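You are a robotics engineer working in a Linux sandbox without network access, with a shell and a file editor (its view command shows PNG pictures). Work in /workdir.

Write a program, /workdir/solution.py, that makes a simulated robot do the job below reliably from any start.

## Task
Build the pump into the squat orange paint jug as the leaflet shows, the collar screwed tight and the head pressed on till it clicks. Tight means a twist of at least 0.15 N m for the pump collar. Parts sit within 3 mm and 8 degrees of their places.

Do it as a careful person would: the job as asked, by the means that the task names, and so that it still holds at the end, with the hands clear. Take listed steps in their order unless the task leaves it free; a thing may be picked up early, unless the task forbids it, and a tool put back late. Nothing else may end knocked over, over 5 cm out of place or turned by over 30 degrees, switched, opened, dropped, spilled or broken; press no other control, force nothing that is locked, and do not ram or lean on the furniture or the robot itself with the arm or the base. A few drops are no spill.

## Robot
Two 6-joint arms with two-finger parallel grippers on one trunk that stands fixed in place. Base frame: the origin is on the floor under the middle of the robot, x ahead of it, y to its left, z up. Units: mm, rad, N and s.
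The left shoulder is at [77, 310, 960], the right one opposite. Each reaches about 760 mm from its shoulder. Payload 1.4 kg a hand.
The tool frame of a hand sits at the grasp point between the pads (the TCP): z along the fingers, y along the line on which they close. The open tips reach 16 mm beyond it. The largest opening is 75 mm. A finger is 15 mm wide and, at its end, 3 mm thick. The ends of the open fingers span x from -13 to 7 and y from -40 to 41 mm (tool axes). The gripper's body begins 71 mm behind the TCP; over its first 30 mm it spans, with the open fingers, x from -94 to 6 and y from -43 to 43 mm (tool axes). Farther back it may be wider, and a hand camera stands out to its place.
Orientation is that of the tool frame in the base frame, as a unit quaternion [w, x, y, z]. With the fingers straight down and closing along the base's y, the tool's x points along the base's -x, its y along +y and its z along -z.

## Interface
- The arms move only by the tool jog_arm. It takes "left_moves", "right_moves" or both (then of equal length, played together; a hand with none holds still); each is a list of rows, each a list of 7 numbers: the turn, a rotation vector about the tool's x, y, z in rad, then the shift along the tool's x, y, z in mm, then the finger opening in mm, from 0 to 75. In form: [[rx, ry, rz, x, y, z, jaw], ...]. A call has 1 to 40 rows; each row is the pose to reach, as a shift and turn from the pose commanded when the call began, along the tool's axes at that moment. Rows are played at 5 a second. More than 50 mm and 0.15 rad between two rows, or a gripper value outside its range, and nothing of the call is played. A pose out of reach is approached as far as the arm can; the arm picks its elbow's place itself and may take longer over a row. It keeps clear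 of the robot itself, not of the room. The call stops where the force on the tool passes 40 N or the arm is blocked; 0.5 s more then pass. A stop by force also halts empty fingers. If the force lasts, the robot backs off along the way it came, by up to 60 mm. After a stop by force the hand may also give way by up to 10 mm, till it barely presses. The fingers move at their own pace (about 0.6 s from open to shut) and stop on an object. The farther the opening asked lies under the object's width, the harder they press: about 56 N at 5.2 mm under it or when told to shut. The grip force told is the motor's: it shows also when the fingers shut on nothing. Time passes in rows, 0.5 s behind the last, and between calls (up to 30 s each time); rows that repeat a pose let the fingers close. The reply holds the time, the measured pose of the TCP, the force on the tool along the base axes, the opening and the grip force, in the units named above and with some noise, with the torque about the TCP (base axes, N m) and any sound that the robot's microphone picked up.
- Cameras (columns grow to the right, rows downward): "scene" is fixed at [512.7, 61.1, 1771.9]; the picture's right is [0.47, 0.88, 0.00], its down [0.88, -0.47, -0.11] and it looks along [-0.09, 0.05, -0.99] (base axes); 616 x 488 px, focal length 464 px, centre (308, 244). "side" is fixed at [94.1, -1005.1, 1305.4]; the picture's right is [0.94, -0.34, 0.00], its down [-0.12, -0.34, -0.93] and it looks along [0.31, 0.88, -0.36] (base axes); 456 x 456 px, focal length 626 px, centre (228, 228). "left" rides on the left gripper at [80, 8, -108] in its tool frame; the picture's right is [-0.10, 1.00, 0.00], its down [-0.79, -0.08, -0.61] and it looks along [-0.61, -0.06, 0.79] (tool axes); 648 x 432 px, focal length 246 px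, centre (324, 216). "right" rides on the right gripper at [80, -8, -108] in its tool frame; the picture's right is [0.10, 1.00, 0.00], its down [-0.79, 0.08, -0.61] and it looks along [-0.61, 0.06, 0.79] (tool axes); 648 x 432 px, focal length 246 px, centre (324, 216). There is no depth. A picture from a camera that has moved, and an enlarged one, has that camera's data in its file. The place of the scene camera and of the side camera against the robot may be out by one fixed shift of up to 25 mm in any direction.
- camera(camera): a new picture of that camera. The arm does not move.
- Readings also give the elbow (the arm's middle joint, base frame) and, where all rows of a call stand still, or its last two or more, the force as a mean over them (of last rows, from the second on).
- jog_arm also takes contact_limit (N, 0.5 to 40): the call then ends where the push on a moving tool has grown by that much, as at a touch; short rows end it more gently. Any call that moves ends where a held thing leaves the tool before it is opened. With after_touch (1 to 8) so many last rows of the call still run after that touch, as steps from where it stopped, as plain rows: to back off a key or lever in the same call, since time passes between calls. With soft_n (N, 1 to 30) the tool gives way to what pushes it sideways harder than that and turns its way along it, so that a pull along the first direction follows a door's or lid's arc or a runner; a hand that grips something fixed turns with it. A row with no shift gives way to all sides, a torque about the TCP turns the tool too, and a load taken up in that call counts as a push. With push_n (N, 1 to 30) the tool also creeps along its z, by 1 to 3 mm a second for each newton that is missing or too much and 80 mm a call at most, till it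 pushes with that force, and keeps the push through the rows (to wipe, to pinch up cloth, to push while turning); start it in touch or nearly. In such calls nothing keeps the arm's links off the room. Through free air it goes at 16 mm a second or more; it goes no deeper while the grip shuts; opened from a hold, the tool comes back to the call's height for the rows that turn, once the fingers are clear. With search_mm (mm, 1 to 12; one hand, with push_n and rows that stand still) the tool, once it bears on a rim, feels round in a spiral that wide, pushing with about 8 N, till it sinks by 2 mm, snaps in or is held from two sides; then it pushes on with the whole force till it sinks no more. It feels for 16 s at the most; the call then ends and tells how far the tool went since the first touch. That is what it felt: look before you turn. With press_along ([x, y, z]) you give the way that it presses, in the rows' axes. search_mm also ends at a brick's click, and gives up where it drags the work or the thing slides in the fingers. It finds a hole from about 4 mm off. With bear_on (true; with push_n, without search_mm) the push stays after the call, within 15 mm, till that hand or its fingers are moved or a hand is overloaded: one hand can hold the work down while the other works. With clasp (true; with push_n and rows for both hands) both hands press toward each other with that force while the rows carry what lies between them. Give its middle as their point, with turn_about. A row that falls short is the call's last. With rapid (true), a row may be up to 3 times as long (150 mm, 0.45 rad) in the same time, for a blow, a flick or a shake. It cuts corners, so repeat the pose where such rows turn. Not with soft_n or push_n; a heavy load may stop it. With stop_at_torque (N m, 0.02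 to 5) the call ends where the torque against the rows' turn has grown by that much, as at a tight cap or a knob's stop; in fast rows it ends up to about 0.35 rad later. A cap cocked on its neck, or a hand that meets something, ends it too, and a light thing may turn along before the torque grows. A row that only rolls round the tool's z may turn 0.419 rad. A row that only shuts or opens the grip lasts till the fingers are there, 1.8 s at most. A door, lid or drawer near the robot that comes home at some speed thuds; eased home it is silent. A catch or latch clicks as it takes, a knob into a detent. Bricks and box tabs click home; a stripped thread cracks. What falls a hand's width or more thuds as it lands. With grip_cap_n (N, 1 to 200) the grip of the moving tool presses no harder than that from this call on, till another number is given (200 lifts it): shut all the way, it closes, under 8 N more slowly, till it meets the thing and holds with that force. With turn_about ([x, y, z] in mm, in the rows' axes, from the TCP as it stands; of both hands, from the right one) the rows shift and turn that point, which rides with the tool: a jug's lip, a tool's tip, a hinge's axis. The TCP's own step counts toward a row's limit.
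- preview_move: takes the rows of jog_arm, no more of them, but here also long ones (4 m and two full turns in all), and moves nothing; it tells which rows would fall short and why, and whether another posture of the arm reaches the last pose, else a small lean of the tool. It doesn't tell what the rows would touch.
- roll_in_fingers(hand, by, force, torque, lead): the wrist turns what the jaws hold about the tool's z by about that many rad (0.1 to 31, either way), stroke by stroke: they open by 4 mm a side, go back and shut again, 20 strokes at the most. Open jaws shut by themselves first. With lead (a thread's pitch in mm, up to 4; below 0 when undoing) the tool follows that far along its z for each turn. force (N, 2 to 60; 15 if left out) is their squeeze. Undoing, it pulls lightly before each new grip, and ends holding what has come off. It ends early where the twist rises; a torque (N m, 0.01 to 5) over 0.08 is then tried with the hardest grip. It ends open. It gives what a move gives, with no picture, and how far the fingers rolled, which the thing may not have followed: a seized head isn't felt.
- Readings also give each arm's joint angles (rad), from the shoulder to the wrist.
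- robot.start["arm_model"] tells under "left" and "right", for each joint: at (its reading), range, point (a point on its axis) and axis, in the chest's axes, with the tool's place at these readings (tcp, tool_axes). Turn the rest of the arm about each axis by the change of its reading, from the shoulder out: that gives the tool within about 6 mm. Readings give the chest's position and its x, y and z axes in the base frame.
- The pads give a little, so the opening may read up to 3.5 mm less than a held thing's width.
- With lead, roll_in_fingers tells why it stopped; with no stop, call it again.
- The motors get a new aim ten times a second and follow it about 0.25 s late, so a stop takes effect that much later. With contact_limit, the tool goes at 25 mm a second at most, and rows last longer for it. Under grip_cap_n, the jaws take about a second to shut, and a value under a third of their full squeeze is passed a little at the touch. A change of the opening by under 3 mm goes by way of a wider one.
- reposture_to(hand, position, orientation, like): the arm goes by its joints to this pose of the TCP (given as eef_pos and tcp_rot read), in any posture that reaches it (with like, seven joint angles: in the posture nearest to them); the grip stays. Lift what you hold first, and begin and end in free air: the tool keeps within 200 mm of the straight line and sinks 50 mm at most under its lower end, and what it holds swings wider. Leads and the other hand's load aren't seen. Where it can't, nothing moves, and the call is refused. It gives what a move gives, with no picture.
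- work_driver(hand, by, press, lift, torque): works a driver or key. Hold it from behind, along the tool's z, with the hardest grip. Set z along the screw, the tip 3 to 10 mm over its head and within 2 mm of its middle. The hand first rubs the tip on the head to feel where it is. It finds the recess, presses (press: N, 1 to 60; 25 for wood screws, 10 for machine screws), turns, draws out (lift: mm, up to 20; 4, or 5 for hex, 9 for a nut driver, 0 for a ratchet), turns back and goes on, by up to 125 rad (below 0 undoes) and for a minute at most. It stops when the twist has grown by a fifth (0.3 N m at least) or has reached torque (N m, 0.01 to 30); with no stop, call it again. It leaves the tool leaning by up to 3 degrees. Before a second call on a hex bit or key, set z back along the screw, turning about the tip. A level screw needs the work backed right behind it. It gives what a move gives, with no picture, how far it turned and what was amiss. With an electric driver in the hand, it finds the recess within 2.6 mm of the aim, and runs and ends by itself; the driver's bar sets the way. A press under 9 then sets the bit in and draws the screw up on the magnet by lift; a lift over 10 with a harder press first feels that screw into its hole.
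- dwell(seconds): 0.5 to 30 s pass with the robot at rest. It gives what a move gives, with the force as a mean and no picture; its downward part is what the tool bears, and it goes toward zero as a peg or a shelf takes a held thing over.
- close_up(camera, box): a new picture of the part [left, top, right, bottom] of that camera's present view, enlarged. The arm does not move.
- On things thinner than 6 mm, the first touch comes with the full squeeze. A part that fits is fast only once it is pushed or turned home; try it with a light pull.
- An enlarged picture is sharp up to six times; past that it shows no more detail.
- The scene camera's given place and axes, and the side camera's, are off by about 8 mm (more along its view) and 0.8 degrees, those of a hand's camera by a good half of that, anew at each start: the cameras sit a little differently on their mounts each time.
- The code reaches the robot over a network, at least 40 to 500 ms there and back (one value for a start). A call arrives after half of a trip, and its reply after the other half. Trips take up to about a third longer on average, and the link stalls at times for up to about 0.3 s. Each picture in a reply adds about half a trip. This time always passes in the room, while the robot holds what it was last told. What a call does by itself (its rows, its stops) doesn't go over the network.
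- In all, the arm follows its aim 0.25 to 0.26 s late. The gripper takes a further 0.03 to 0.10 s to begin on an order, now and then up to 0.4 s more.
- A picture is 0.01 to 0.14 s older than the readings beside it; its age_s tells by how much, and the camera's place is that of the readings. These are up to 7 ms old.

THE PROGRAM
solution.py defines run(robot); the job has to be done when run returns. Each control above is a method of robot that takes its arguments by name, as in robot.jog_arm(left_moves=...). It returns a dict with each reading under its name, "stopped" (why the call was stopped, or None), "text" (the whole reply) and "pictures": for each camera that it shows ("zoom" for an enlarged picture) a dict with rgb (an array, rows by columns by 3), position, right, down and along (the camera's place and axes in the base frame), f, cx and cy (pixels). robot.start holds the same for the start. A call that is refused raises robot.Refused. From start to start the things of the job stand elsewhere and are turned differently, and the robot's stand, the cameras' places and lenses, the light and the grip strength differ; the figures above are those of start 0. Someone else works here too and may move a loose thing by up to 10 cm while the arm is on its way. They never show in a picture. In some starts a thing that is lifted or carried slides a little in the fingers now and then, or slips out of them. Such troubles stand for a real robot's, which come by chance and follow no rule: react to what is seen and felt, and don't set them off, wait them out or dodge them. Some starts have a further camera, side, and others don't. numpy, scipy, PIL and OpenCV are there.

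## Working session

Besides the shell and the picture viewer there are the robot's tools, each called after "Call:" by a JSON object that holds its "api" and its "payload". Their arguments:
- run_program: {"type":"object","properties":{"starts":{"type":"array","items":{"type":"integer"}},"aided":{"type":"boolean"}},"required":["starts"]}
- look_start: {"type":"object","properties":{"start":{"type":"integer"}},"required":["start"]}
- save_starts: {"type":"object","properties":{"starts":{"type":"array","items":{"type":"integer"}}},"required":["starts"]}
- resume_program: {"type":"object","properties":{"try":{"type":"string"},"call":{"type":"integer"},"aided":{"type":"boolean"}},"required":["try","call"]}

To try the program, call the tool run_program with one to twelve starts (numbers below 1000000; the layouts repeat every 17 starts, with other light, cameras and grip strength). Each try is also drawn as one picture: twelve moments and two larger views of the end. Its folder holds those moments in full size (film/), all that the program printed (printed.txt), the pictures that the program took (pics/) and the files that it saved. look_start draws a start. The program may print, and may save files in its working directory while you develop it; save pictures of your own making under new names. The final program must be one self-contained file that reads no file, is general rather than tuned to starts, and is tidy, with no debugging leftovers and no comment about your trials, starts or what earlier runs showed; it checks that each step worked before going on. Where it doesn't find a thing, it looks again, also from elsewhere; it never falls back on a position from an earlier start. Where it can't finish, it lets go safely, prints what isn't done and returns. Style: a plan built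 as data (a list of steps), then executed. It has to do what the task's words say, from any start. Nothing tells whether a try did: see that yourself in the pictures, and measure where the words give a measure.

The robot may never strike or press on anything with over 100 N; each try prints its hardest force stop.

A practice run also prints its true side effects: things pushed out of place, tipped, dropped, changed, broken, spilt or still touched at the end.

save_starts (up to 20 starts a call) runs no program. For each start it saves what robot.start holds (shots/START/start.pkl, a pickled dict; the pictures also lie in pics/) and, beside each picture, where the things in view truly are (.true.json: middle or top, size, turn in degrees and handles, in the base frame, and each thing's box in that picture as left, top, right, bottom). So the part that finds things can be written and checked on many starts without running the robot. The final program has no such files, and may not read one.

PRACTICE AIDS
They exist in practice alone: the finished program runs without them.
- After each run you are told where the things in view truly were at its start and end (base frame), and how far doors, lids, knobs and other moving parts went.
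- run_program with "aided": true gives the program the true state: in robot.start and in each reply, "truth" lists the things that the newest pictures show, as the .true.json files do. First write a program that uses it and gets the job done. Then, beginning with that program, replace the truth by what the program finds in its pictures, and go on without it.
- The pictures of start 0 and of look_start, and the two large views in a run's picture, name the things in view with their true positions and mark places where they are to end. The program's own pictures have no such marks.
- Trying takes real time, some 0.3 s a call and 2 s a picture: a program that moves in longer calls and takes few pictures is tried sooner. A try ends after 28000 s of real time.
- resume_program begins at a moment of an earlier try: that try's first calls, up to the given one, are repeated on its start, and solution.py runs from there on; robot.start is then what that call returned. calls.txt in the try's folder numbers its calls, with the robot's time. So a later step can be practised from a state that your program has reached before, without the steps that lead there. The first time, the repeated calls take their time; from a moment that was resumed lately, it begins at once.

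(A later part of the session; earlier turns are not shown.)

```bash
cd /workdir && ls && wc -l src/*.py dev.py && cat src/a_geom.py src/b_parts.py
```

```text
__pycache__
build.py
calib.py
cams.pkl
core.py
dev.py
dv.py
kerr_2.pkl
kin.py
mont.py
p.pkl
p2.pkl
pf.pkl
pics
pump.py
replay.py
runs
shapes0.py
shots
solution.py
src
start0
t1.py
t10.py
t2.py
t3.py
t4.py
t5.py
t6.py
t7.py
t8.py
t9.py
v
  257 src/a_geom.py
   83 src/b_parts.py
  271 src/c_sight.py
  208 src/d_arm.py
  205 src/e_shop.py
  178 src/g_job.py
   78 dev.py
 1280 total
import cv2
import numpy as np
from scipy.spatial import ConvexHull
from scipy.spatial.distance import cdist
from scipy.spatial.transform import Rotation

UP = np.array([0.0, 0.0, 1.0])


# ---------------------------------------------------------------- rigid motions

def rot(vector):
    return cv2.Rodrigues(np.asarray(vector, float).reshape(3, 1))[0]


def rotvec(matrix):
    return Rotation.from_matrix(matrix[:3, :3]).as_rotvec()


def pose(position=(0, 0, 0), turn=None):
    T = np.eye(4)
    T[:3, 3] = position
    if turn is not None:
        T[:3, :3] = turn
    return T


def upright(x, y, z, yaw=0.0):
    return pose((x, y, z), rot(UP * yaw))


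def inv(T):
    return pose(-T[:3, :3].T @ T[:3, 3], T[:3, :3].T)


def apply(T, points):
    return np.asarray(points, float) @ T[:3, :3].T + T[:3, 3]


def squared(axes):
    """The rotation nearest to a set of rounded axes."""
    u, _, v = np.linalg.svd(axes)
    return u @ v


def nudge(twist):
    return pose(twist[:3], rot(twist[3:]))


def twist_of(T):
    return np.r_[T[:3, 3], rotvec(T)]


def unit(v):
    v = np.asarray(v, float)
    return v / np.maximum(np.linalg.norm(v, axis=-1, keepdims=True), 1e-12)


def yaw_of(T):
    return np.arctan2(T[1, 0], T[0, 0])


def wrap(angle):
    return (angle + np.pi) % (2 * np.pi) - np.pi


def tilt_of(T):
    return np.arccos(np.clip(T[2, 2], -1, 1))


def swing(a, b):
    """The shortest turn that takes direction a to direction b."""
    axis = np.cross(a, b) + [1e-11, 0, 0]
    return rot(unit(axis) * np.arctan2(np.linalg.norm(axis), np.dot(a, b)))


# ---------------------------------------------------------------- shapes

class Lathe:
    """A solid of revolution about z. The profile runs counter-clockwise in (r, z); a third entry marks a crease."""

    def __init__(self, profile, at=None, drawn=True):
        self.T = np.eye(4) if at is None else at
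        self.rz = np.array([p[:2] for p in profile], float)
        self.creases = [i for i, p in enumerate(profile) if len(p) > 2]
        self.drawn = drawn
        step = unit(np.diff(self.rz, axis=0))
        self.normals = np.c_[step[:, 1], -step[:, 0]]
        low, high = self.rz[:, 1].min(), self.rz[:, 1].max()
        self.centre = apply(self.T, (0, 0, (low + high) / 2))
        self.reach = np.hypot(self.rz[:, 0].max(), (high - low) / 2)

    def outline(self, eye, spacing):
        """Points on the creases and limbs as seen from eye, with their tangents and outward normals."""
        e = apply(inv(self.T), eye)
        found = []
        for i in self.creases:
            r, z = self.rz[i]
            n = unit(self.normals[max(i - 1, 0)] + self.normals[min(i, len(self.normals) - 1)])
            a = np.linspace(0, 2 * np.pi, int(np.clip(2 * np.pi * r / spacing, 12, 160)), endpoint=False)
            out = np.c_[np.cos(a), np.sin(a), 0 * a]
            found.append((r * out + z * UP, np.cross(UP, out), n[0] * out + n[1] * UP))
        away, bearing = np.hypot(e[0], e[1]), np.arctan2(e[1], e[0])
        for (p, q), n in zip(zip(self.rz, self.rz[1:]), self.normals):
            if n[0] < 0.05:
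                continue
            cosine = (p[0] + (p[1] - e[2]) * n[1] / n[0]) / max(away, 1e-6)
            count = int(np.linalg.norm(q - p) / spacing + 0.6)
            if abs(cosine) > 0.98 or count < 1:
                continue
            rz = p + (q - p) * ((np.arange(count) + 0.5) / count)[:, None]
            for a in bearing + np.arccos(cosine) * np.array([1, -1]):
                out = np.array([np.cos(a), np.sin(a), 0])
                ones = np.ones((count, 1))
                found.append((rz[:, :1] * out + rz[:, 1:] * UP, ones * (n[0] * UP - n[1] * out),
                              ones * (n[0] * out + n[1] * UP)))
        if not found:
            return np.zeros((3, 0, 3))
        points, tangents, normals = (np.concatenate(x) for x in zip(*found))
        return apply(self.T, points), tangents @ self.T[:3, :3].T, normals @ self.T[:3, :3].T

    def hides(self, eye, points):
        """Whether the solid lies between the eye and each point."""
        back = inv(self.T)
        e = apply(back, eye)
        d = apply(back, points) - e
        (r0, z0), (r1, z1) = self.rz[:-1].T, self.rz[1:].T
        z1 = np.where(np.abs(z1 - z0) < 1e-3, z0 + 1e-3, z1)
        slope = (r1 - r0) / (z1 - z0)
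        u, v = r0 + slope * (e[2] - z0), slope * d[:, 2:]
        a = (d[:, :2] ** 2).sum(1)[:, None] - v * v
        b = (d[:, :2] @ e[:2])[:, None] - u * v
        c = e[:2] @ e[:2] - u * u
        disc = b * b - a * c
        root, a = np.sqrt(np.maximum(disc, 0)), np.where(np.abs(a) < 1e-9, 1e-9, a)
        hit = np.zeros(len(d), bool)
        for t in ((-b - root) / a, (-b + root) / a):
            s = (e[2] + t * d[:, 2:] - z0) / (z1 - z0)
            hit |= ((disc > 0) & (t > 0) & (t < 1) & (s >= 0) & (s <= 1)).any(1)
        return hit

    def skin(self):
        rz = np.concatenate([np.linspace(p, q, int(np.linalg.norm(q - p) / 15) + 1, endpoint=False)
                             for p, q in zip(self.rz, self.rz[1:])])
        a = np.arange(8) * np.pi / 4
        return apply(self.T, np.concatenate([np.c_[r * np.cos(a), r * np.sin(a), 0 * a + z] for r, z in rz if r > 1]))

    def gap(self, points):
        """Distance of each point from the solid with its holes filled."""
        local = apply(inv(self.T), points)
        rz = np.stack([np.hypot(local[..., 0], local[..., 1]), local[..., 2]], -1)
        low, high = np.minimum(self.rz[:-1], self.rz[1:]), np.maximum(self.rz[:-1], self.rz[1:])
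        gaps = np.full(rz.shape[:-1], np.inf)
        for (_, z0), (r, z1) in zip(low, high):
            out, over = rz[..., 0] - r, np.maximum(z0 - rz[..., 1], rz[..., 1] - z1)
            gaps = np.minimum(gaps, np.hypot(out.clip(0), over.clip(0)) + np.maximum(out, over).clip(None, 0))
        return gaps


class Hull:
    """A convex solid, of which the listed straight edges are looked for."""

    def __init__(self, corners, edges=()):
        corners = np.array(corners, float)
        self.planes = np.unique(ConvexHull(corners).equations.round(6), axis=0)
        self.edges = np.array(edges, float).reshape(-1, 2, 3)
        self.drawn = len(edges) > 0
        self.centre = corners.mean(0)
        self.reach = np.linalg.norm(corners - self.centre, axis=1).max()

    def outline(self, eye, spacing):
        found = []
        for p, q in self.edges:
            count = int(np.clip(np.linalg.norm(q - p) / spacing, 1, 80))
            gaps = self.planes @ np.r_[(p + q) / 2, 1]
            normal = unit(self.planes[gaps > gaps.max() - 0.3, :3].sum(0))
            ones = np.ones((count, 1))
            found.append((p + (q - p) * ((np.arange(count) + 0.5) / count)[:, None], ones * unit(q - p), ones * normal))
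        return tuple(np.concatenate(x) for x in zip(*found))

    def hides(self, eye, points):
        start = self.planes @ np.r_[eye, 1]
        rate = (points - eye) @ self.planes[:, :3].T
        rate = np.where(np.abs(rate) < 1e-9, 1e-9, rate)
        t = -start / rate
        enter = np.where(rate < 0, t, 0).max(1)
        leave = np.where(rate > 0, t, 1).min(1)
        return enter < leave

    def gap(self, points):
        return (points @ self.planes[:, :3].T + self.planes[:, 3]).max(-1)


def box(xs, ys, zs, rims=()):
    """A box; its rim is looked for at each of the heights in rims."""
    round_it = [(xs[0], ys[0]), (xs[1], ys[0]), (xs[1], ys[1]), (xs[0], ys[1])]
    edges = [((*round_it[i - 1], z), (*round_it[i], z)) for z in rims for i in range(4)]
    return Hull([(*xy, z) for xy in round_it for z in zs], edges)


def rod(start, end, radius, drawn=True):
    way = np.subtract(end, start)
    length = np.linalg.norm(way)
    return Lathe([(0, 0), (radius, 0), (radius, length), (0, length)], pose(start, swing(UP, unit(way))), drawn)


class Ball:
    def __init__(self, centre, radius):
        self.centre, self.reach, self.drawn = np.array(centre, float), radius, True

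    def outline(self, eye, spacing):
        to_eye = eye - self.centre
        rise = self.reach / np.linalg.norm(to_eye)
        a = np.linspace(0, 2 * np.pi, int(np.clip(2 * np.pi * self.reach / spacing, 12, 160)), endpoint=False)
        axes = swing(UP, unit(to_eye))
        normals = np.c_[np.c_[np.cos(a), np.sin(a)] * np.sqrt(1 - rise ** 2), 0 * a + rise] @ axes.T
        return self.centre + self.reach * normals, unit(np.cross(axes[:, 2], normals)), normals

    def hides(self, eye, points):
        return passes_within(eye, points, self.centre, self.reach)

    def skin(self):
        return self.centre + self.reach * np.r_[np.eye(3), -np.eye(3)]

    def gap(self, points):
        return np.linalg.norm(points - self.centre, axis=-1) - self.reach


class Label:
    """A rectangle wrapped on an upright cylinder, with its middle toward -y."""

    def __init__(self, radius, half_angle, low, high):
        self.radius, self.half_angle, self.low, self.high = radius, half_angle, low, high
        self.centre, self.reach, self.drawn = UP * (low + high) / 2, radius + high - low, True

    def outline(self, eye, spacing):
        arc = np.linspace(-1, 1, int(np.clip(self.radius * self.half_angle / spacing, 6, 60))) * self.half_angle
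        side = np.linspace(self.low + 2, self.high - 2, int(np.clip((self.high - self.low) / spacing, 4, 40)))
        a = np.r_[arc, arc, 0 * side + arc[0], 0 * side + arc[-1]]
        z = np.r_[0 * arc + self.low, 0 * arc + self.high, side, side]
        out = np.c_[np.sin(a), -np.cos(a), 0 * a]
        points = self.radius * out + z[:, None] * UP
        tangents = np.where((np.arange(len(a)) < 2 * len(arc))[:, None], np.cross(UP, out), UP)
        facing = (unit(eye - points) * out).sum(1) > 0.25
        return points[facing], tangents[facing], out[facing]

    def hides(self, eye, points):
        return np.zeros(len(points), bool)

    def gap(self, points):
        return np.full(points.shape[:-1], np.inf)


def passes_within(eye, points, centre, radius):
    d = points - eye
    t = np.clip(d @ (centre - eye) / (d * d).sum(1), 0, 1)
    return np.linalg.norm(eye + t[:, None] * d - centre, axis=1) < radius
# ---------------------------------------------------------------- the things of the job and the hands (mm)

EDGE = True
TABLE = 740.0
NECK_TOP = 134.4


def slab(half_x, half_y, height):
    return [box((-half_x, half_x), (-half_y, half_y), (0, height - 0.6), rims=(0,)),
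            box((0.3 - half_x, half_x - 0.3), (0.3 - half_y, half_y - 0.3), (1, height - 0.3), rims=(height - 0.3,))]


SHAPES = {
    "jug": [Lathe([(0, 0), (44.6, 0), (50, 2.3, EDGE), (52.24, 7.6), (52.24, 80.6), (51.6, 88), (47.75, 95),
                   (40.45, 101), (29, 109), (18.9, 116.4), (18.9, NECK_TOP, EDGE), (15.55, NECK_TOP, EDGE),
                   (14.45, 133.3, EDGE), (14.45, 100), (0, 100)]),
            Label(52.4, np.radians(66), 13.6, 66)],
    "barrel": [Lathe([(0, 0), (3.6, 0, EDGE), (4.45, 1), (4.45, 54.6), (5.5, 54.6, EDGE), (13.45, 68.8, EDGE),
                      (13.45, 122.3), (18.2, 122.3, EDGE), (18.2, 125.3, EDGE), (13.2, 125.3), (13.2, 137, EDGE),
                      (11.7, 137, EDGE), (10.8, 136.2, EDGE), (10.8, 80), (0, 80)])],
    "ball": [Ball((0, 0, 7), 7)],
    "spring": [Lathe([(0, 0), (8.7, 0, EDGE), (8.7, 33.5, EDGE), (0, 33.5)])],
    "piston": [Lathe([(0, 0), (10, 0, EDGE), (10, 13.7, EDGE), (5.9, 13.7), (5.9, 69.2), (5.3, 70, EDGE), (4.7, 70.3),
                      (0, 70.3)])],
    "collar": [Lathe([(0, 0), (24.1, 0, EDGE), (24.1, 18.4, EDGE), (17.55, 18.4), (17.55, 31.8, EDGE),
                      (6.4, 31.8, EDGE), (6.4, 10), (0, 10)])],
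    "ring": [Lathe([(0, 0), (11.35, 0, EDGE), (11.35, 12.95, EDGE), (6.7, 12.95, EDGE), (6.55, 1), (0, 1)])],
    "head": [Lathe([(0, 0), (9.25, 0, EDGE), (9.25, 10.2), (14.1, 13.2, EDGE), (16.3, 25, EDGE), (14.1, 27.9, EDGE),
                    (0, 27.9)]),
             rod((0, -17, 19), (0, -56, 19), 3.9), rod((0, -56, 19), (0, -68, 10), 3.9, drawn=False)],
    "board": slab(75, 60, 11.9) + [
        Lathe([(0, 12), (17.8, 12, EDGE), (17.8, 95.3, EDGE), (14.7, 95.3, EDGE), (14.7, 13), (0, 13)], pose((-35, 25, 0))),
        Lathe([(0, 12), (13.3, 12), (13.3, 25.7), (10.9, 25.7, EDGE), (10.9, 13), (0, 13)], pose((-35, -30, 0)))],
    "block": slab(45, 35, 11.7) + [rod((-20, 0, 11), (-20, 0, 22), 5, drawn=False),
                                   rod((22, 0, 11), (22, 0, 36), 8, drawn=False)],
}

# Where the parts stand on their holders.
HOLDERS = {
    "barrel": ("board", upright(-35, 25, 12)),
    "piston": ("board", upright(-35, -30, 12)),
    "spring": ("board", upright(40, 25, 12)),
    "ball": ("board", upright(40, -30, 14)),
    "head": ("block", upright(-20, 0, 22.15, np.pi / 2)),
}

PAD = np.array([0.5, 0.0, 10.0])
FINGER = ((16, -5.7, 0.1, 3.0), (-10.6, -27.3, 0.5, 7.6), (-50.3, -67.4, 4.2, 24.0), (-64, -94, 4.2, 24.6))
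PALM = [box((-94, 6), (-45, 45), (-101, -64)), rod((-43, 0, -101), (-43, 0, -250), 34, drawn=False)]


def finger(sign):
    """One finger with its pad at y = 0. FINGER lists its sections as z, back edge, inner face and outer face."""
    solids = []
    for k, sections in enumerate(zip(FINGER, FINGER[1:])):
        corners = [(x, sign * y, z) for z, back, inner, outer in sections for x in (back, 6.5) for y in (inner, outer)]
        edges = [(corners[3], corners[7]), (corners[0], corners[4]), (corners[2], corners[3]), (corners[2], corners[0])]
        solids.append(Hull(corners, edges[:(4, 2, 0)[k]]))
    return solids


def camera_mount(sign):
    along = unit([-0.609, -0.0595 * sign, 0.7909])
    down = unit(np.cross(along, [-0.0973 * sign, 0.9953, 0]))
    return pose((80, 8 * sign, -107.7), np.c_[np.cross(down, along), down, along])


def hand_spheres(opening):
    """Rows of x, y, z and radius that cover a hand, with more room to spare the farther they lie from the tips."""
    rows = [(x, y, -84, 28) for x in (-78, -44, -10) for y in (-32, 0, 32)]
    rows += [(-43, 0, z, 55) for z in (-135, -185, -235)] + [(86, 0, -116, 25), (55, 0, -128, 18), (25, 0, -135, 18)]
    levels = np.array(FINGER[::-1])
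    for z in (14.5, 9, 2, -6, -15, -25, -37, -50):
        back, inner, outer = (np.interp(z, levels[:, 0], levels[:, k]) for k in (1, 2, 3))
        radius = (outer - inner) / 2
        rows += [(x, sign * (opening / 2 + inner + radius), z, radius + (14.5 - z) * 0.08)
                 for x in np.linspace(back + radius, 6.5 - radius, 4) for sign in (1, -1)]
    return np.array(rows, float)


def leaning(yaw, lean):
    """The tool's axes with the fingers closing level and pointing down and toward yaw."""
    return rot(UP * yaw) @ rot([0, -lean, 0]) @ np.diag([-1.0, 1.0, -1.0])
```

```bash
cd /workdir && cat src/c_sight.py
```

```text
# ---------------------------------------------------------------- what is believed about the room

class Frame:
    """A rigid thing or a camera, placed against its parent."""

    def __init__(self, name, parent, T, solids=()):
        self.name, self.parent, self.T, self.solids = name, parent, T, list(solids)
        self.slot = None
        self.shown = True

    def world(self):
        return self.T if self.parent is None else self.parent.world() @ self.T

    def chain(self):
        return [self] + ([] if self.parent is None else self.parent.chain())

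    def point(self, z=0.0):
        return apply(self.world(), UP * z)


class View:
    """A picture together with the frame of the camera that took it."""

    def __init__(self, camera, picture):
        self.camera = camera
        self.rgb = np.asarray(picture["rgb"], np.float32)
        self.f = picture["f"]
        self.centre = np.array([picture["cx"], picture["cy"]]) - 0.5
        self.size = np.array(self.rgb.shape[1::-1])
        self.smooth = cv2.GaussianBlur(self.rgb, (0, 0), 0.8)
        self.maps = {}

    def project(self, points):
        local = apply(inv(self.camera.world()), points)
        return self.f * local[..., :2] / np.maximum(local[..., 2:], 1.0) + self.centre, local[..., 2]

    def ray(self, pixel):
        return self.camera.world()[:3, :3] @ np.r_[(np.asarray(pixel) - self.centre) / self.f, 1.0]

    def on_level(self, pixel, z):
        eye, way = self.camera.point(), self.ray(pixel)
        return eye + way * (z - eye[2]) / min(way[2], -1e-3)

    def inside(self, pixels, margin=3):
        return ((pixels > margin) & (pixels < self.size - 1 - margin)).all(-1)

    def edge_map(self, blur):
        """Evidence for an edge at each pixel, for eight directions of its normal."""
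        if blur not in self.maps:
            image = cv2.GaussianBlur(self.rgb, (0, 0), 1.0 + blur / 6)
            gx, gy = (cv2.Scharr(image, -1, dx, 1 - dx) / 32 for dx in (1, 0))
            xx, xy, yy = (gx * gx).sum(2), (gx * gy).sum(2), (gy * gy).sum(2)
            power, angle = np.sqrt(xx + yy), 0.5 * np.arctan2(2 * xy, xx - yy)
            power = power ** 2 / (power ** 2 + (5.0 / (1.0 + blur / 6)) ** 2)
            layers = [cv2.GaussianBlur(power * np.cos(angle - np.float32(k * np.pi / 8)) ** 8, (0, 0), blur)
                      for k in range(8)]
            layers = np.stack(layers, -1)
            self.maps[blur] = layers - 0.7 * layers.mean(-1, keepdims=True)
        return self.maps[blur]

    def edges_near(self, pixels, normals, span):
        """Offsets and strengths of the best few edges along each normal."""
        steps = np.arange(-span - 1, span + 1.01, 0.5 if span < 8 else 1.0)
        along = np.c_[-normals[:, 1], normals[:, 0]]
        profile = 0
        for side in (-1.5, 0.0, 1.5):
            at = ((pixels + side * along)[:, None] + steps[None, :, None] * normals[:, None]).astype(np.float32)
            profile = profile + cv2.remap(self.smooth, at[..., 0], at[..., 1], cv2.INTER_CUBIC,
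                                          borderMode=cv2.BORDER_REPLICATE) / 3
        pitch = steps[1] - steps[0]
        slope = np.linalg.norm(np.gradient(profile, pitch, axis=1), axis=2)
        before, here, after = slope[:, :-2], slope[:, 1:-1], slope[:, 2:]
        peaks = np.where((here >= before) & (here > after), here, 0)
        offsets = steps[1:-1] + pitch * 0.5 * (before - after) / np.minimum(before - 2 * here + after, -1e-6)
        best = np.argsort(-peaks, axis=1)[:, :4]
        strength = np.take_along_axis(peaks, best, 1)
        return np.where(strength > 0, np.take_along_axis(offsets, best, 1), 0), strength


class Belief:
    """All frames with their joint uncertainty; pictures refine it by matching the outlines of the known shapes."""

    def __init__(self):
        self.frames = []
        self.cover = np.zeros((0, 0))
        self.random = np.random.default_rng(0)

    def add(self, name, parent, T, solids=(), sigma=None):
        frame = Frame(name, parent, T, solids)
        self.frames.append(frame)
        if sigma is not None:
            frame.slot = slice(len(self.cover), len(self.cover) + 6)
            self.cover = np.pad(self.cover, (0, 6))
            self.loosen(frame, sigma)
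        return frame

    def loosen(self, frame, sigma, about=None):
        """sigma: three shifts in mm and three turns in degrees, of the frame or of a pose given in it."""
        root = np.diag(np.array(sigma) * [1, 1, 1, *[np.pi / 180] * 3] + 1e-6)
        if about is not None:
            root = np.kron(np.eye(2), about[:3, :3]) @ root
            root[:3] += np.cross(about[:3, 3], root[3:].T).T
        self.cover[frame.slot, frame.slot] += root @ root.T

    def carry(self, frame, matrix):
        self.cover[frame.slot, :] = matrix @ self.cover[frame.slot, :]
        self.cover[:, frame.slot] = self.cover[:, frame.slot] @ matrix.T

    def copy(self):
        return [frame.T for frame in self.frames], self.cover.copy()

    def restore(self, copy):
        for frame, T in zip(self.frames, copy[0]):
            frame.T = T
        self.cover = copy[1].copy()

    def place(self, frame, parent, T, sigma, about=None):
        frame.parent, frame.T, frame.shown = parent, T, True
        self.cover[frame.slot, :] = self.cover[:, frame.slot] = 0
        self.loosen(frame, sigma, about)

    def shift(self, delta):
        for frame in self.frames:
            if frame.slot is not None:
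                frame.T = frame.T @ nudge(delta[frame.slot])

    def rates(self, frame, points, ways):
        """How far points that ride on the frame move along the given ways, for a change of each unknown."""
        J = np.zeros((len(points), len(self.cover)))
        for link in frame.chain():
            if link.slot is not None:
                W = link.world()
                J[:, link.slot] = np.c_[ways @ W[:3, :3], np.cross(points - W[:3, 3], ways) @ W[:3, :3]]
        return J

    def spread(self, frame, other, point):
        """Covariance of a point on one frame, as seen from the other."""
        points = np.tile(point, (3, 1))
        J = self.rates(frame, points, np.eye(3)) - self.rates(other, points, np.eye(3))
        return J @ self.cover @ J.T

    def outline(self, view, frames, gap=4.0):
        """The visible outline samples of the frames in a view."""
        eye = view.camera.point()
        found = []
        for index, frame in enumerate(frames):
            W = frame.world()
            for solid in frame.solids if frame.shown else ():
                pixel, depth = view.project(apply(W, solid.centre))
                if not solid.drawn or depth < 15:
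                    continue
                if not view.inside(pixel, -2.5 * solid.reach * view.f / depth):
                    continue
                spacing = max(gap * depth / view.f, 0.4)
                points, tangents, normals = solid.outline(apply(inv(W), eye), spacing)
                ones = np.ones(len(points))
                found.append((apply(W, points), tangents @ W[:3, :3].T, normals @ W[:3, :3].T,
                              index * ones.astype(int), spacing * ones))
        if not found:
            return None
        points, tangents, normals, owner, spacing = (np.concatenate(x) for x in zip(*found))
        pixels, depth = view.project(points)
        keep = view.inside(pixels) & (depth > 15)
        probes = points + 0.2 * normals
        for frame in self.frames:
            if not frame.shown or not frame.solids:
                continue
            back = inv(frame.world())
            local_eye, local = apply(back, eye), apply(back, probes)
            for solid in frame.solids:
                near = keep & passes_within(local_eye, local, solid.centre, solid.reach)
                if near.any():
                    keep[near] = ~solid.hides(local_eye, local[near])
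        if keep.sum() < 3:
            return None
        along = unit(view.project(points + 0.05 * tangents)[0] - pixels)[keep]
        return dict(points=points[keep], pixels=pixels[keep], normals=np.c_[along[:, 1], -along[:, 0]],
                    owner=owner[keep], spacing=spacing[keep], scale=view.f / depth[keep])

    def pixel_rates(self, view, frames, samples, directions):
        """How far each sample moves along a direction of the picture, for a change of each unknown."""
        W = view.camera.world()
        slant = (samples["pixels"] - view.centre) / view.f
        ways = (np.c_[directions, -(directions * slant).sum(1)] * samples["scale"][:, None]) @ W[:3, :3].T
        J = -self.rates(view.camera, samples["points"], ways)
        for index in np.unique(samples["owner"]):
            mine = samples["owner"] == index
            J[mine] += self.rates(frames[index], samples["points"][mine], ways[mine])
        return J

    def seek(self, view, frames):
        """A wide random search for the change of the unknowns that lays the outlines on the picture's edges."""
        samples = self.outline(view, frames, 5.0)
        if samples is None:
            return np.zeros(len(self.cover))
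        crowd = np.bincount(samples["owner"])[samples["owner"]]
        pick = self.random.random(len(crowd)) < 260 * crowd ** -0.5 / (crowd ** -0.5).sum()
        samples = {key: value[pick] for key, value in samples.items()}
        count = pick.sum()
        J = np.concatenate([self.pixel_rates(view, frames, samples, np.tile(d, (count, 1))) for d in np.eye(2)])
        root = np.linalg.cholesky(self.cover + 1e-10 * np.eye(len(self.cover)))
        _, sizes, basis = np.linalg.svd(J @ root / np.sqrt(count), full_matrices=False)
        basis, sizes = basis[sizes > 0.7], sizes[sizes > 0.7]
        if len(sizes) == 0 or sizes[0] < 1.5:
            return np.zeros(len(self.cover))
        moves = (J @ root @ basis.T).astype(np.float32)
        layer = np.round(np.arctan2(samples["normals"][:, 1], samples["normals"][:, 0]) * 8 / np.pi).astype(int) % 8
        home = samples["pixels"].T.ravel().astype(np.float32)

        def merit(guesses, blur):
            at = np.rint(home + guesses.astype(np.float32) @ moves.T).astype(np.int32)
            u, v = np.clip(at[:, :count], 0, view.size[0] - 1), np.clip(at[:, count:], 0, view.size[1] - 1)
            seen = (u == at[:, :count]) & (v == at[:, count:])
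            return (view.edge_map(blur)[v, u, layer] * seen).mean(1) * (1.5 + blur) - 0.006 * (guesses ** 2).sum(1)

        guesses = self.random.normal(size=(5000, len(sizes))) * np.clip(sizes / 8, 0.3, 1.2)
        guesses[0] = 0
        for blur, kept in ((5, 150), (5, 80), (2.5, 60), (2.5, 40), (2.5, 30), (1.2, 20), (1.2, 10), (1.2, 5)):
            order = np.argsort(-merit(guesses, blur))
            best = guesses[order[:kept]]
            jumps = self.random.normal(size=(1500, len(sizes))) * np.minimum(blur / sizes, 0.6)
            jumps *= self.random.random(jumps.shape) < max(0.35, 2 / len(sizes))
            guesses = np.concatenate([best, best[self.random.integers(kept, size=len(jumps))] + jumps])
        return root @ basis.T @ best[0]

    def match(self, view, frames, width):
        """Linear equations that pull the outlines onto the edges within about width pixels of them."""
        samples = self.outline(view, frames)
        if samples is None:
            return None
        samples["J"] = self.pixel_rates(view, frames, samples, samples["normals"])
        samples["offsets"], strength = view.edges_near(samples["pixels"], samples["normals"], np.ceil(2.5 * width + 1))
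        samples["trust"] = strength ** 2 / (strength ** 2 + 3.0 ** 2) * (strength / strength.max(1)[:, None].clip(1e-3)) ** 0.5
        samples["noise"] = 0.6 ** 2 + (0.12 * samples["scale"]) ** 2 * np.maximum(8 / samples["spacing"], 1)
        return samples

    @staticmethod
    def weigh(samples, moved, width):
        width = np.maximum(width, 0.12 * samples["scale"])[:, None]
        odds = samples["trust"] * np.exp(-0.5 * ((samples["offsets"] - moved[:, None]) / width) ** 2)
        total = odds.sum(1)
        return (odds * samples["offsets"]).sum(1) / (total + 1e-9), total / (total + 0.25)

    def refine(self, views, frames, start=None):
        """Takes in the views. Returns for each frame its count of visible samples and the share that met an edge."""
        size = len(self.cover)
        done = np.zeros(size) if start is None else start
        self.shift(done)
        root = np.linalg.cholesky(self.cover + 1e-10 * np.eye(size))
        stiffness, sets = np.eye(size), []
        for width in (3.0, 2.0, 1.4, 1.0):
            sets = [s for s in (self.match(view, frames, width) for view in views) if s is not None]
            step = np.zeros(size)
            for _ in range(4):
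                stiffness, pull = np.eye(size), -np.linalg.solve(root, done)
                for s in sets:
                    target, s["met"] = self.weigh(s, s["J"] @ step, width)
                    A = s["J"] @ root
                    weight = s["met"] / s["noise"]
                    stiffness += A.T @ (A * weight[:, None])
                    pull += A.T @ (weight * target)
                step = root @ np.linalg.solve(stiffness, pull)
            self.shift(step)
            done = done + step
        self.cover = root @ np.linalg.solve(stiffness, root.T)
        self.cover = (self.cover + self.cover.T) / 2
        report = {}
        for index, frame in enumerate(frames):
            met = np.concatenate([s["met"][s["owner"] == index] for s in sets] + [[]])
            report[frame.name] = (len(met), met.mean() / 0.8 if len(met) else 0.0)
        return report
```

```bash
cd /workdir && cat src/d_arm.py
```

```text
# ---------------------------------------------------------------- an arm

class Friction:
    """How far the joints come to rest behind their aims, learned on the way.

    The unknowns are a centre and a half width for each joint, and the shift and turn by which the commanded pose
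    differs from the program's account of it.
    """

    JUMP = np.array([2.3, 7.0, 5.0, 6.5, 3.5, 3.5]) / 1000
    HALF = np.array([2.2, 13.0, 5.0, 7.0, 5.0, 5.0]) / 1000

    def __init__(self):
        self.mean = np.r_[np.zeros(6), self.HALF, np.zeros(6)]
        self.cover = np.diag(np.r_[0.5 * self.JUMP, 0.5 * self.JUMP, np.zeros(6)] ** 2)
        self.stuck = np.zeros(6)
        self.origin = np.zeros(3)

    def restart(self, origin, shift, turn):
        self.origin, self.mean[12:], self.cover[12:, :], self.cover[:, 12:] = origin, 0, 0, 0
        self.cover[12:, 12:] = np.diag(np.repeat([shift, turn], 3) ** 2)

    def rates(self, way, kinematics):
        T, J, _ = kinematics
        lever = np.eye(6)
        lever[:3, 3:] = np.cross(T[:3, 3] - self.origin, np.eye(3))
        return np.c_[np.eye(6), np.diag(way), np.linalg.solve(J, lever)]

    def lead(self, way, kinematics):
        return self.rates(way, kinematics) @ self.mean

    def drift(self, travel):
        """Friction and sag change with the posture."""
        keep = np.r_[np.full(12, np.exp(-0.4 * travel - 0.004)), np.ones(6)]
        usual = np.r_[np.zeros(6), self.HALF, self.mean[12:]]
        self.mean = usual + keep * (self.mean - usual)
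        fresh = np.r_[0.5 * self.JUMP, 0.4 * self.JUMP, np.zeros(6)] ** 2 * (1 - keep ** 2)
        self.cover = self.cover * np.outer(keep, keep) + np.diag(fresh + np.r_[[0] * 12, [0.1 * travel] * 3, [0] * 3])

    def learn(self, way, lead, kinematics):
        """way is zero for the joints that did not slide."""
        rates = self.rates(way, kinematics)[way != 0]
        miss = lead[way != 0] - rates @ self.mean
        spread = rates @ self.cover @ rates.T + np.diag((0.35 * self.JUMP[way != 0]) ** 2)
        spread += np.diag(np.maximum(miss ** 2 / 6 - np.diag(spread), 0))
        gain = self.cover @ rates.T @ np.linalg.inv(spread)
        self.mean = self.mean + gain @ miss
        self.cover = self.cover - gain @ spread @ gain.T


class Arm:
    """Kinematics, the believed error of the readings, and moves that lead each joint by its friction."""

    JOINTS = [0, 1, 3, 4, 5, 6]
    OFFSETS = 0.025
    EASY = np.array([0.0, 0.6, 1.3, 0.7, np.pi / 2, 0.0])

    def __init__(self, robot, side, belief):
        self.side, self.sign, self.belief = side, 1 if side == "left" else -1, belief
        model = robot.start["arm_model"][side]
        chest = pose(robot.start["chest position"], squared(np.transpose(robot.start["chest axes"])))
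        self.zero, self.range = np.array(model["at"])[self.JOINTS], np.array(model["range"])[self.JOINTS]
        self.points = apply(chest, np.array(model["point"])[self.JOINTS])
        self.axes = unit(np.array(model["axis"])[self.JOINTS]) @ chest[:3, :3].T
        self.home = chest @ pose(model["tcp"], squared(np.transpose(model["tool_axes"])))
        self.screws = np.zeros((6, 4, 4))
        for screw, axis, point in zip(self.screws, self.axes, self.points):
            screw[:3, :3], screw[:3, 3] = np.cross(np.eye(3), axis), np.cross(point, axis)
        self.friction = Friction()
        self.jaw = 75.0
        self.held = None
        self.read = belief.add(side + " reading", None, np.eye(4))
        self.tool = belief.add(side + " hand", self.read, np.eye(4), PALM, [0] * 6)
        self.camera = belief.add(side, self.tool, camera_mount(self.sign), sigma=[2.5, 2.5, 5.5, 0.35, 0.35, 0.35])
        self.fingers = [belief.add(side + " finger", self.tool, np.eye(4), finger(sign)) for sign in (1, -1)]
        self.q = None
        self.take(robot.start)
        self.doubt(np.full(6, self.OFFSETS))
        self.aim = self.q
        self.friction.restart(self.read.point(), 1.5, 0.007)

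    def kinematics(self, q):
        """The tool's pose, its shift and turn with each joint (base axes) and the joints' places, for any postures."""
        angles = np.asarray(q) - self.zero
        T = np.broadcast_to(np.eye(4), angles.shape[:-1] + (4, 4))
        axes, points = [], []
        for k, screw in enumerate(self.screws):
            axes.append(T[..., :3, :3] @ self.axes[k])
            points.append(T[..., :3, :3] @ self.points[k] + T[..., :3, 3])
            angle = angles[..., k, None, None]
            T = T @ (np.eye(4) + np.sin(angle) * screw + (1 - np.cos(angle)) * screw @ screw)
        T = T @ self.home
        axes, points = np.stack(axes, -2), np.stack(points, -2)
        return T, np.concatenate([np.cross(axes, T[..., None, :3, 3] - points), axes], -1).swapaxes(-1, -2), points

    def forward(self, q):
        return self.kinematics(q)[0]

    def solve(self, poses, seed=None):
        """Postures for many poses, and how far each keeps from the joints' limits (below zero: out of reach)."""
        poses = np.reshape(poses, (-1, 4, 4))
        q = np.tile(self.EASY if seed is None else seed, (len(poses), 1))
        if seed is None:
            q[:, 0] = self.bearing(poses[:, :3, 3]) * self.axes[0, 2]
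        scale = np.array([1, 1, 1, 200, 200, 200])
        for _ in range(25):
            T, J, _ = self.kinematics(q)
            turn = Rotation.from_matrix(poses[:, :3, :3] @ T[:, :3, :3].swapaxes(1, 2)).as_rotvec()
            miss, J = np.c_[poses[:, :3, 3] - T[:, :3, 3], turn] * scale, J * scale[:, None]
            if np.abs(miss).max() < 0.002:
                break
            step = np.linalg.solve(J.swapaxes(1, 2) @ J + 20 * np.eye(6), J.swapaxes(1, 2) @ miss[..., None])[..., 0]
            q = q + step / np.maximum(np.abs(step).max(1, keepdims=True) / 0.4, 1)
            q = np.clip(q, self.range[:, 0] - 0.2, self.range[:, 1] + 0.2)
        margin = np.minimum(q - self.range[:, 0], self.range[:, 1] - q) - [0, 0, 0.3, 0, 0.15, 0]
        return q, np.where(np.abs(miss).max(1) < 0.3, margin.min(1), -1.0)

    def bearing(self, points):
        away = np.asarray(points) - self.points[0]
        return np.arctan2(away[..., 1], away[..., 0])

    def own_rates(self, q):
        """How the tool shifts and turns with each joint, along its own axes."""
        T, J, _ = self.kinematics(q)
        return np.kron(np.eye(2), T[:3, :3].T) @ J

    def doubt(self, joint_sigmas):
        rates = self.own_rates(self.q) * joint_sigmas
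        self.belief.cover[self.tool.slot, self.tool.slot] += rates @ rates.T

    def posture(self):
        """The posture that the arm is believed truly to have."""
        return self.solve(self.tool.world(), self.q)[0][0]

    def offsets(self):
        return self.posture() - self.q

    def spheres(self, postures, opening=None):
        """Centres, for each posture, and radii of spheres that cover the arm, its hand and its load."""
        hand = hand_spheres(max(self.width, self.jaw) if opening is None else opening)
        if self.held is not None:
            skin = apply(self.held.T, np.concatenate([solid.skin() for solid in self.held.solids]))
            hand = np.r_[hand, np.c_[skin, np.ones(len(skin))]]
        tools, _, joints = self.kinematics(np.reshape(postures, (-1, 6)))
        links = np.concatenate([np.linspace(joints[:, k], joints[:, k + 1], 6, axis=1) for k in (1, 2)], 1)
        centres = hand[:, :3] @ tools[:, :3, :3].swapaxes(1, 2) + tools[:, None, :3, 3]
        return np.concatenate([centres, links], 1), np.r_[hand[:, 3], np.full(links.shape[1], 60.0)]

    def take(self, reply):
        """Takes in new readings. The hand's error is carried along as an error of the joints."""
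        before = self.q
        w, x, y, z = reply[self.side + "_tcp_rot"]
        self.read.T = pose(reply[self.side + "_eef_pos"], Rotation.from_quat([x, y, z, w]).as_matrix())
        self.angles = np.array(reply[self.side + "_joint angles"])[self.JOINTS]
        self.q = self.solve(self.read.T, self.angles)[0][0]
        self.width = reply[self.side + "_gripper_width"]
        self.force = np.array(reply[self.side + "_contact_force"])
        self.torque = np.array(reply[self.side + "_torque"])
        for frame, sign in zip(self.fingers, (1, -1)):
            frame.T = pose((0, sign * self.width / 2, 0))
        if before is not None:
            was = self.own_rates(before)
            blame = was.T @ np.linalg.inv(was @ was.T + np.diag(np.repeat([1.5, 0.003], 3) / self.OFFSETS) ** 2)
            change = np.eye(6) + (self.own_rates(self.q) - was) @ blame
            self.tool.T = nudge(change @ twist_of(self.tool.T))
            self.belief.carry(self.tool, change)
            travel = np.abs(self.q - before)
            self.doubt(np.minimum(0.5 * travel, 0.002) + 0.01 * np.minimum(travel + travel[1:4].max(), 1.2))

    def rows(self, aims):
        """Rows for jog_arm that lead the commanded pose through the given joint aims."""
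        steps = inv(self.forward(self.aim)) @ self.forward(np.asarray(aims))
        return [[*map(float, rotvec(T)), *map(float, T[:3, 3]), float(self.jaw)] for T in steps]

    def limited(self, aims):
        return np.clip(aims, self.range[:, 0] + 0.005, self.range[:, 1] - 0.005)

    def led(self, posture, way):
        """The aim that leaves the joints at a posture when they slide the given way."""
        return posture + self.friction.lead(way, self.kinematics(posture))

    def aims_along(self, postures):
        """Joint aims that bring the readings through the postures, and the way each joint slides at the end."""
        steps = np.diff(np.r_[[self.q], postures], axis=0)
        aims, way = [], np.zeros(6)
        for k, posture in enumerate(postures):
            ahead = steps[k:k + 4].sum(0)
            way = np.where(np.abs(ahead) > 0.25 * Friction.JUMP, np.sign(ahead), way)
            if k == 0:
                aims.append(self.led(self.q, 0.8 * way))
            aims.append(self.led(posture, way))
        run = (np.abs(steps) * np.cumprod((steps * way > 0)[::-1], axis=0)[::-1]).sum(0)
        return self.limited(aims), way * (run > Friction.JUMP)

    def best_slip(self, miss, point, tolerances):
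        """Joints move in jumps. Returns the joint steps that are likely to leave the least of a small miss."""
        J = self.kinematics(self.q)[1].copy()
        J[:3] += np.cross(J[3:].T, point - self.tool.point()).T
        J, miss = J / tolerances[:, None], miss / tolerances
        best = (np.inf, None)
        for used in (np.arange(1, 64)[:, None] >> np.arange(6)) % 2:
            A = J * used
            step = np.linalg.solve(A.T @ A + 1e2 * np.eye(6), A.T @ miss)
            step = np.sign(step) * np.maximum(np.abs(step), Friction.JUMP) * used
            cost = ((miss - J @ step) ** 2).sum() + ((0.4 * Friction.JUMP * A) ** 2).sum()
            if cost < best[0]:
                best = (cost, step)
        return best[1]
```

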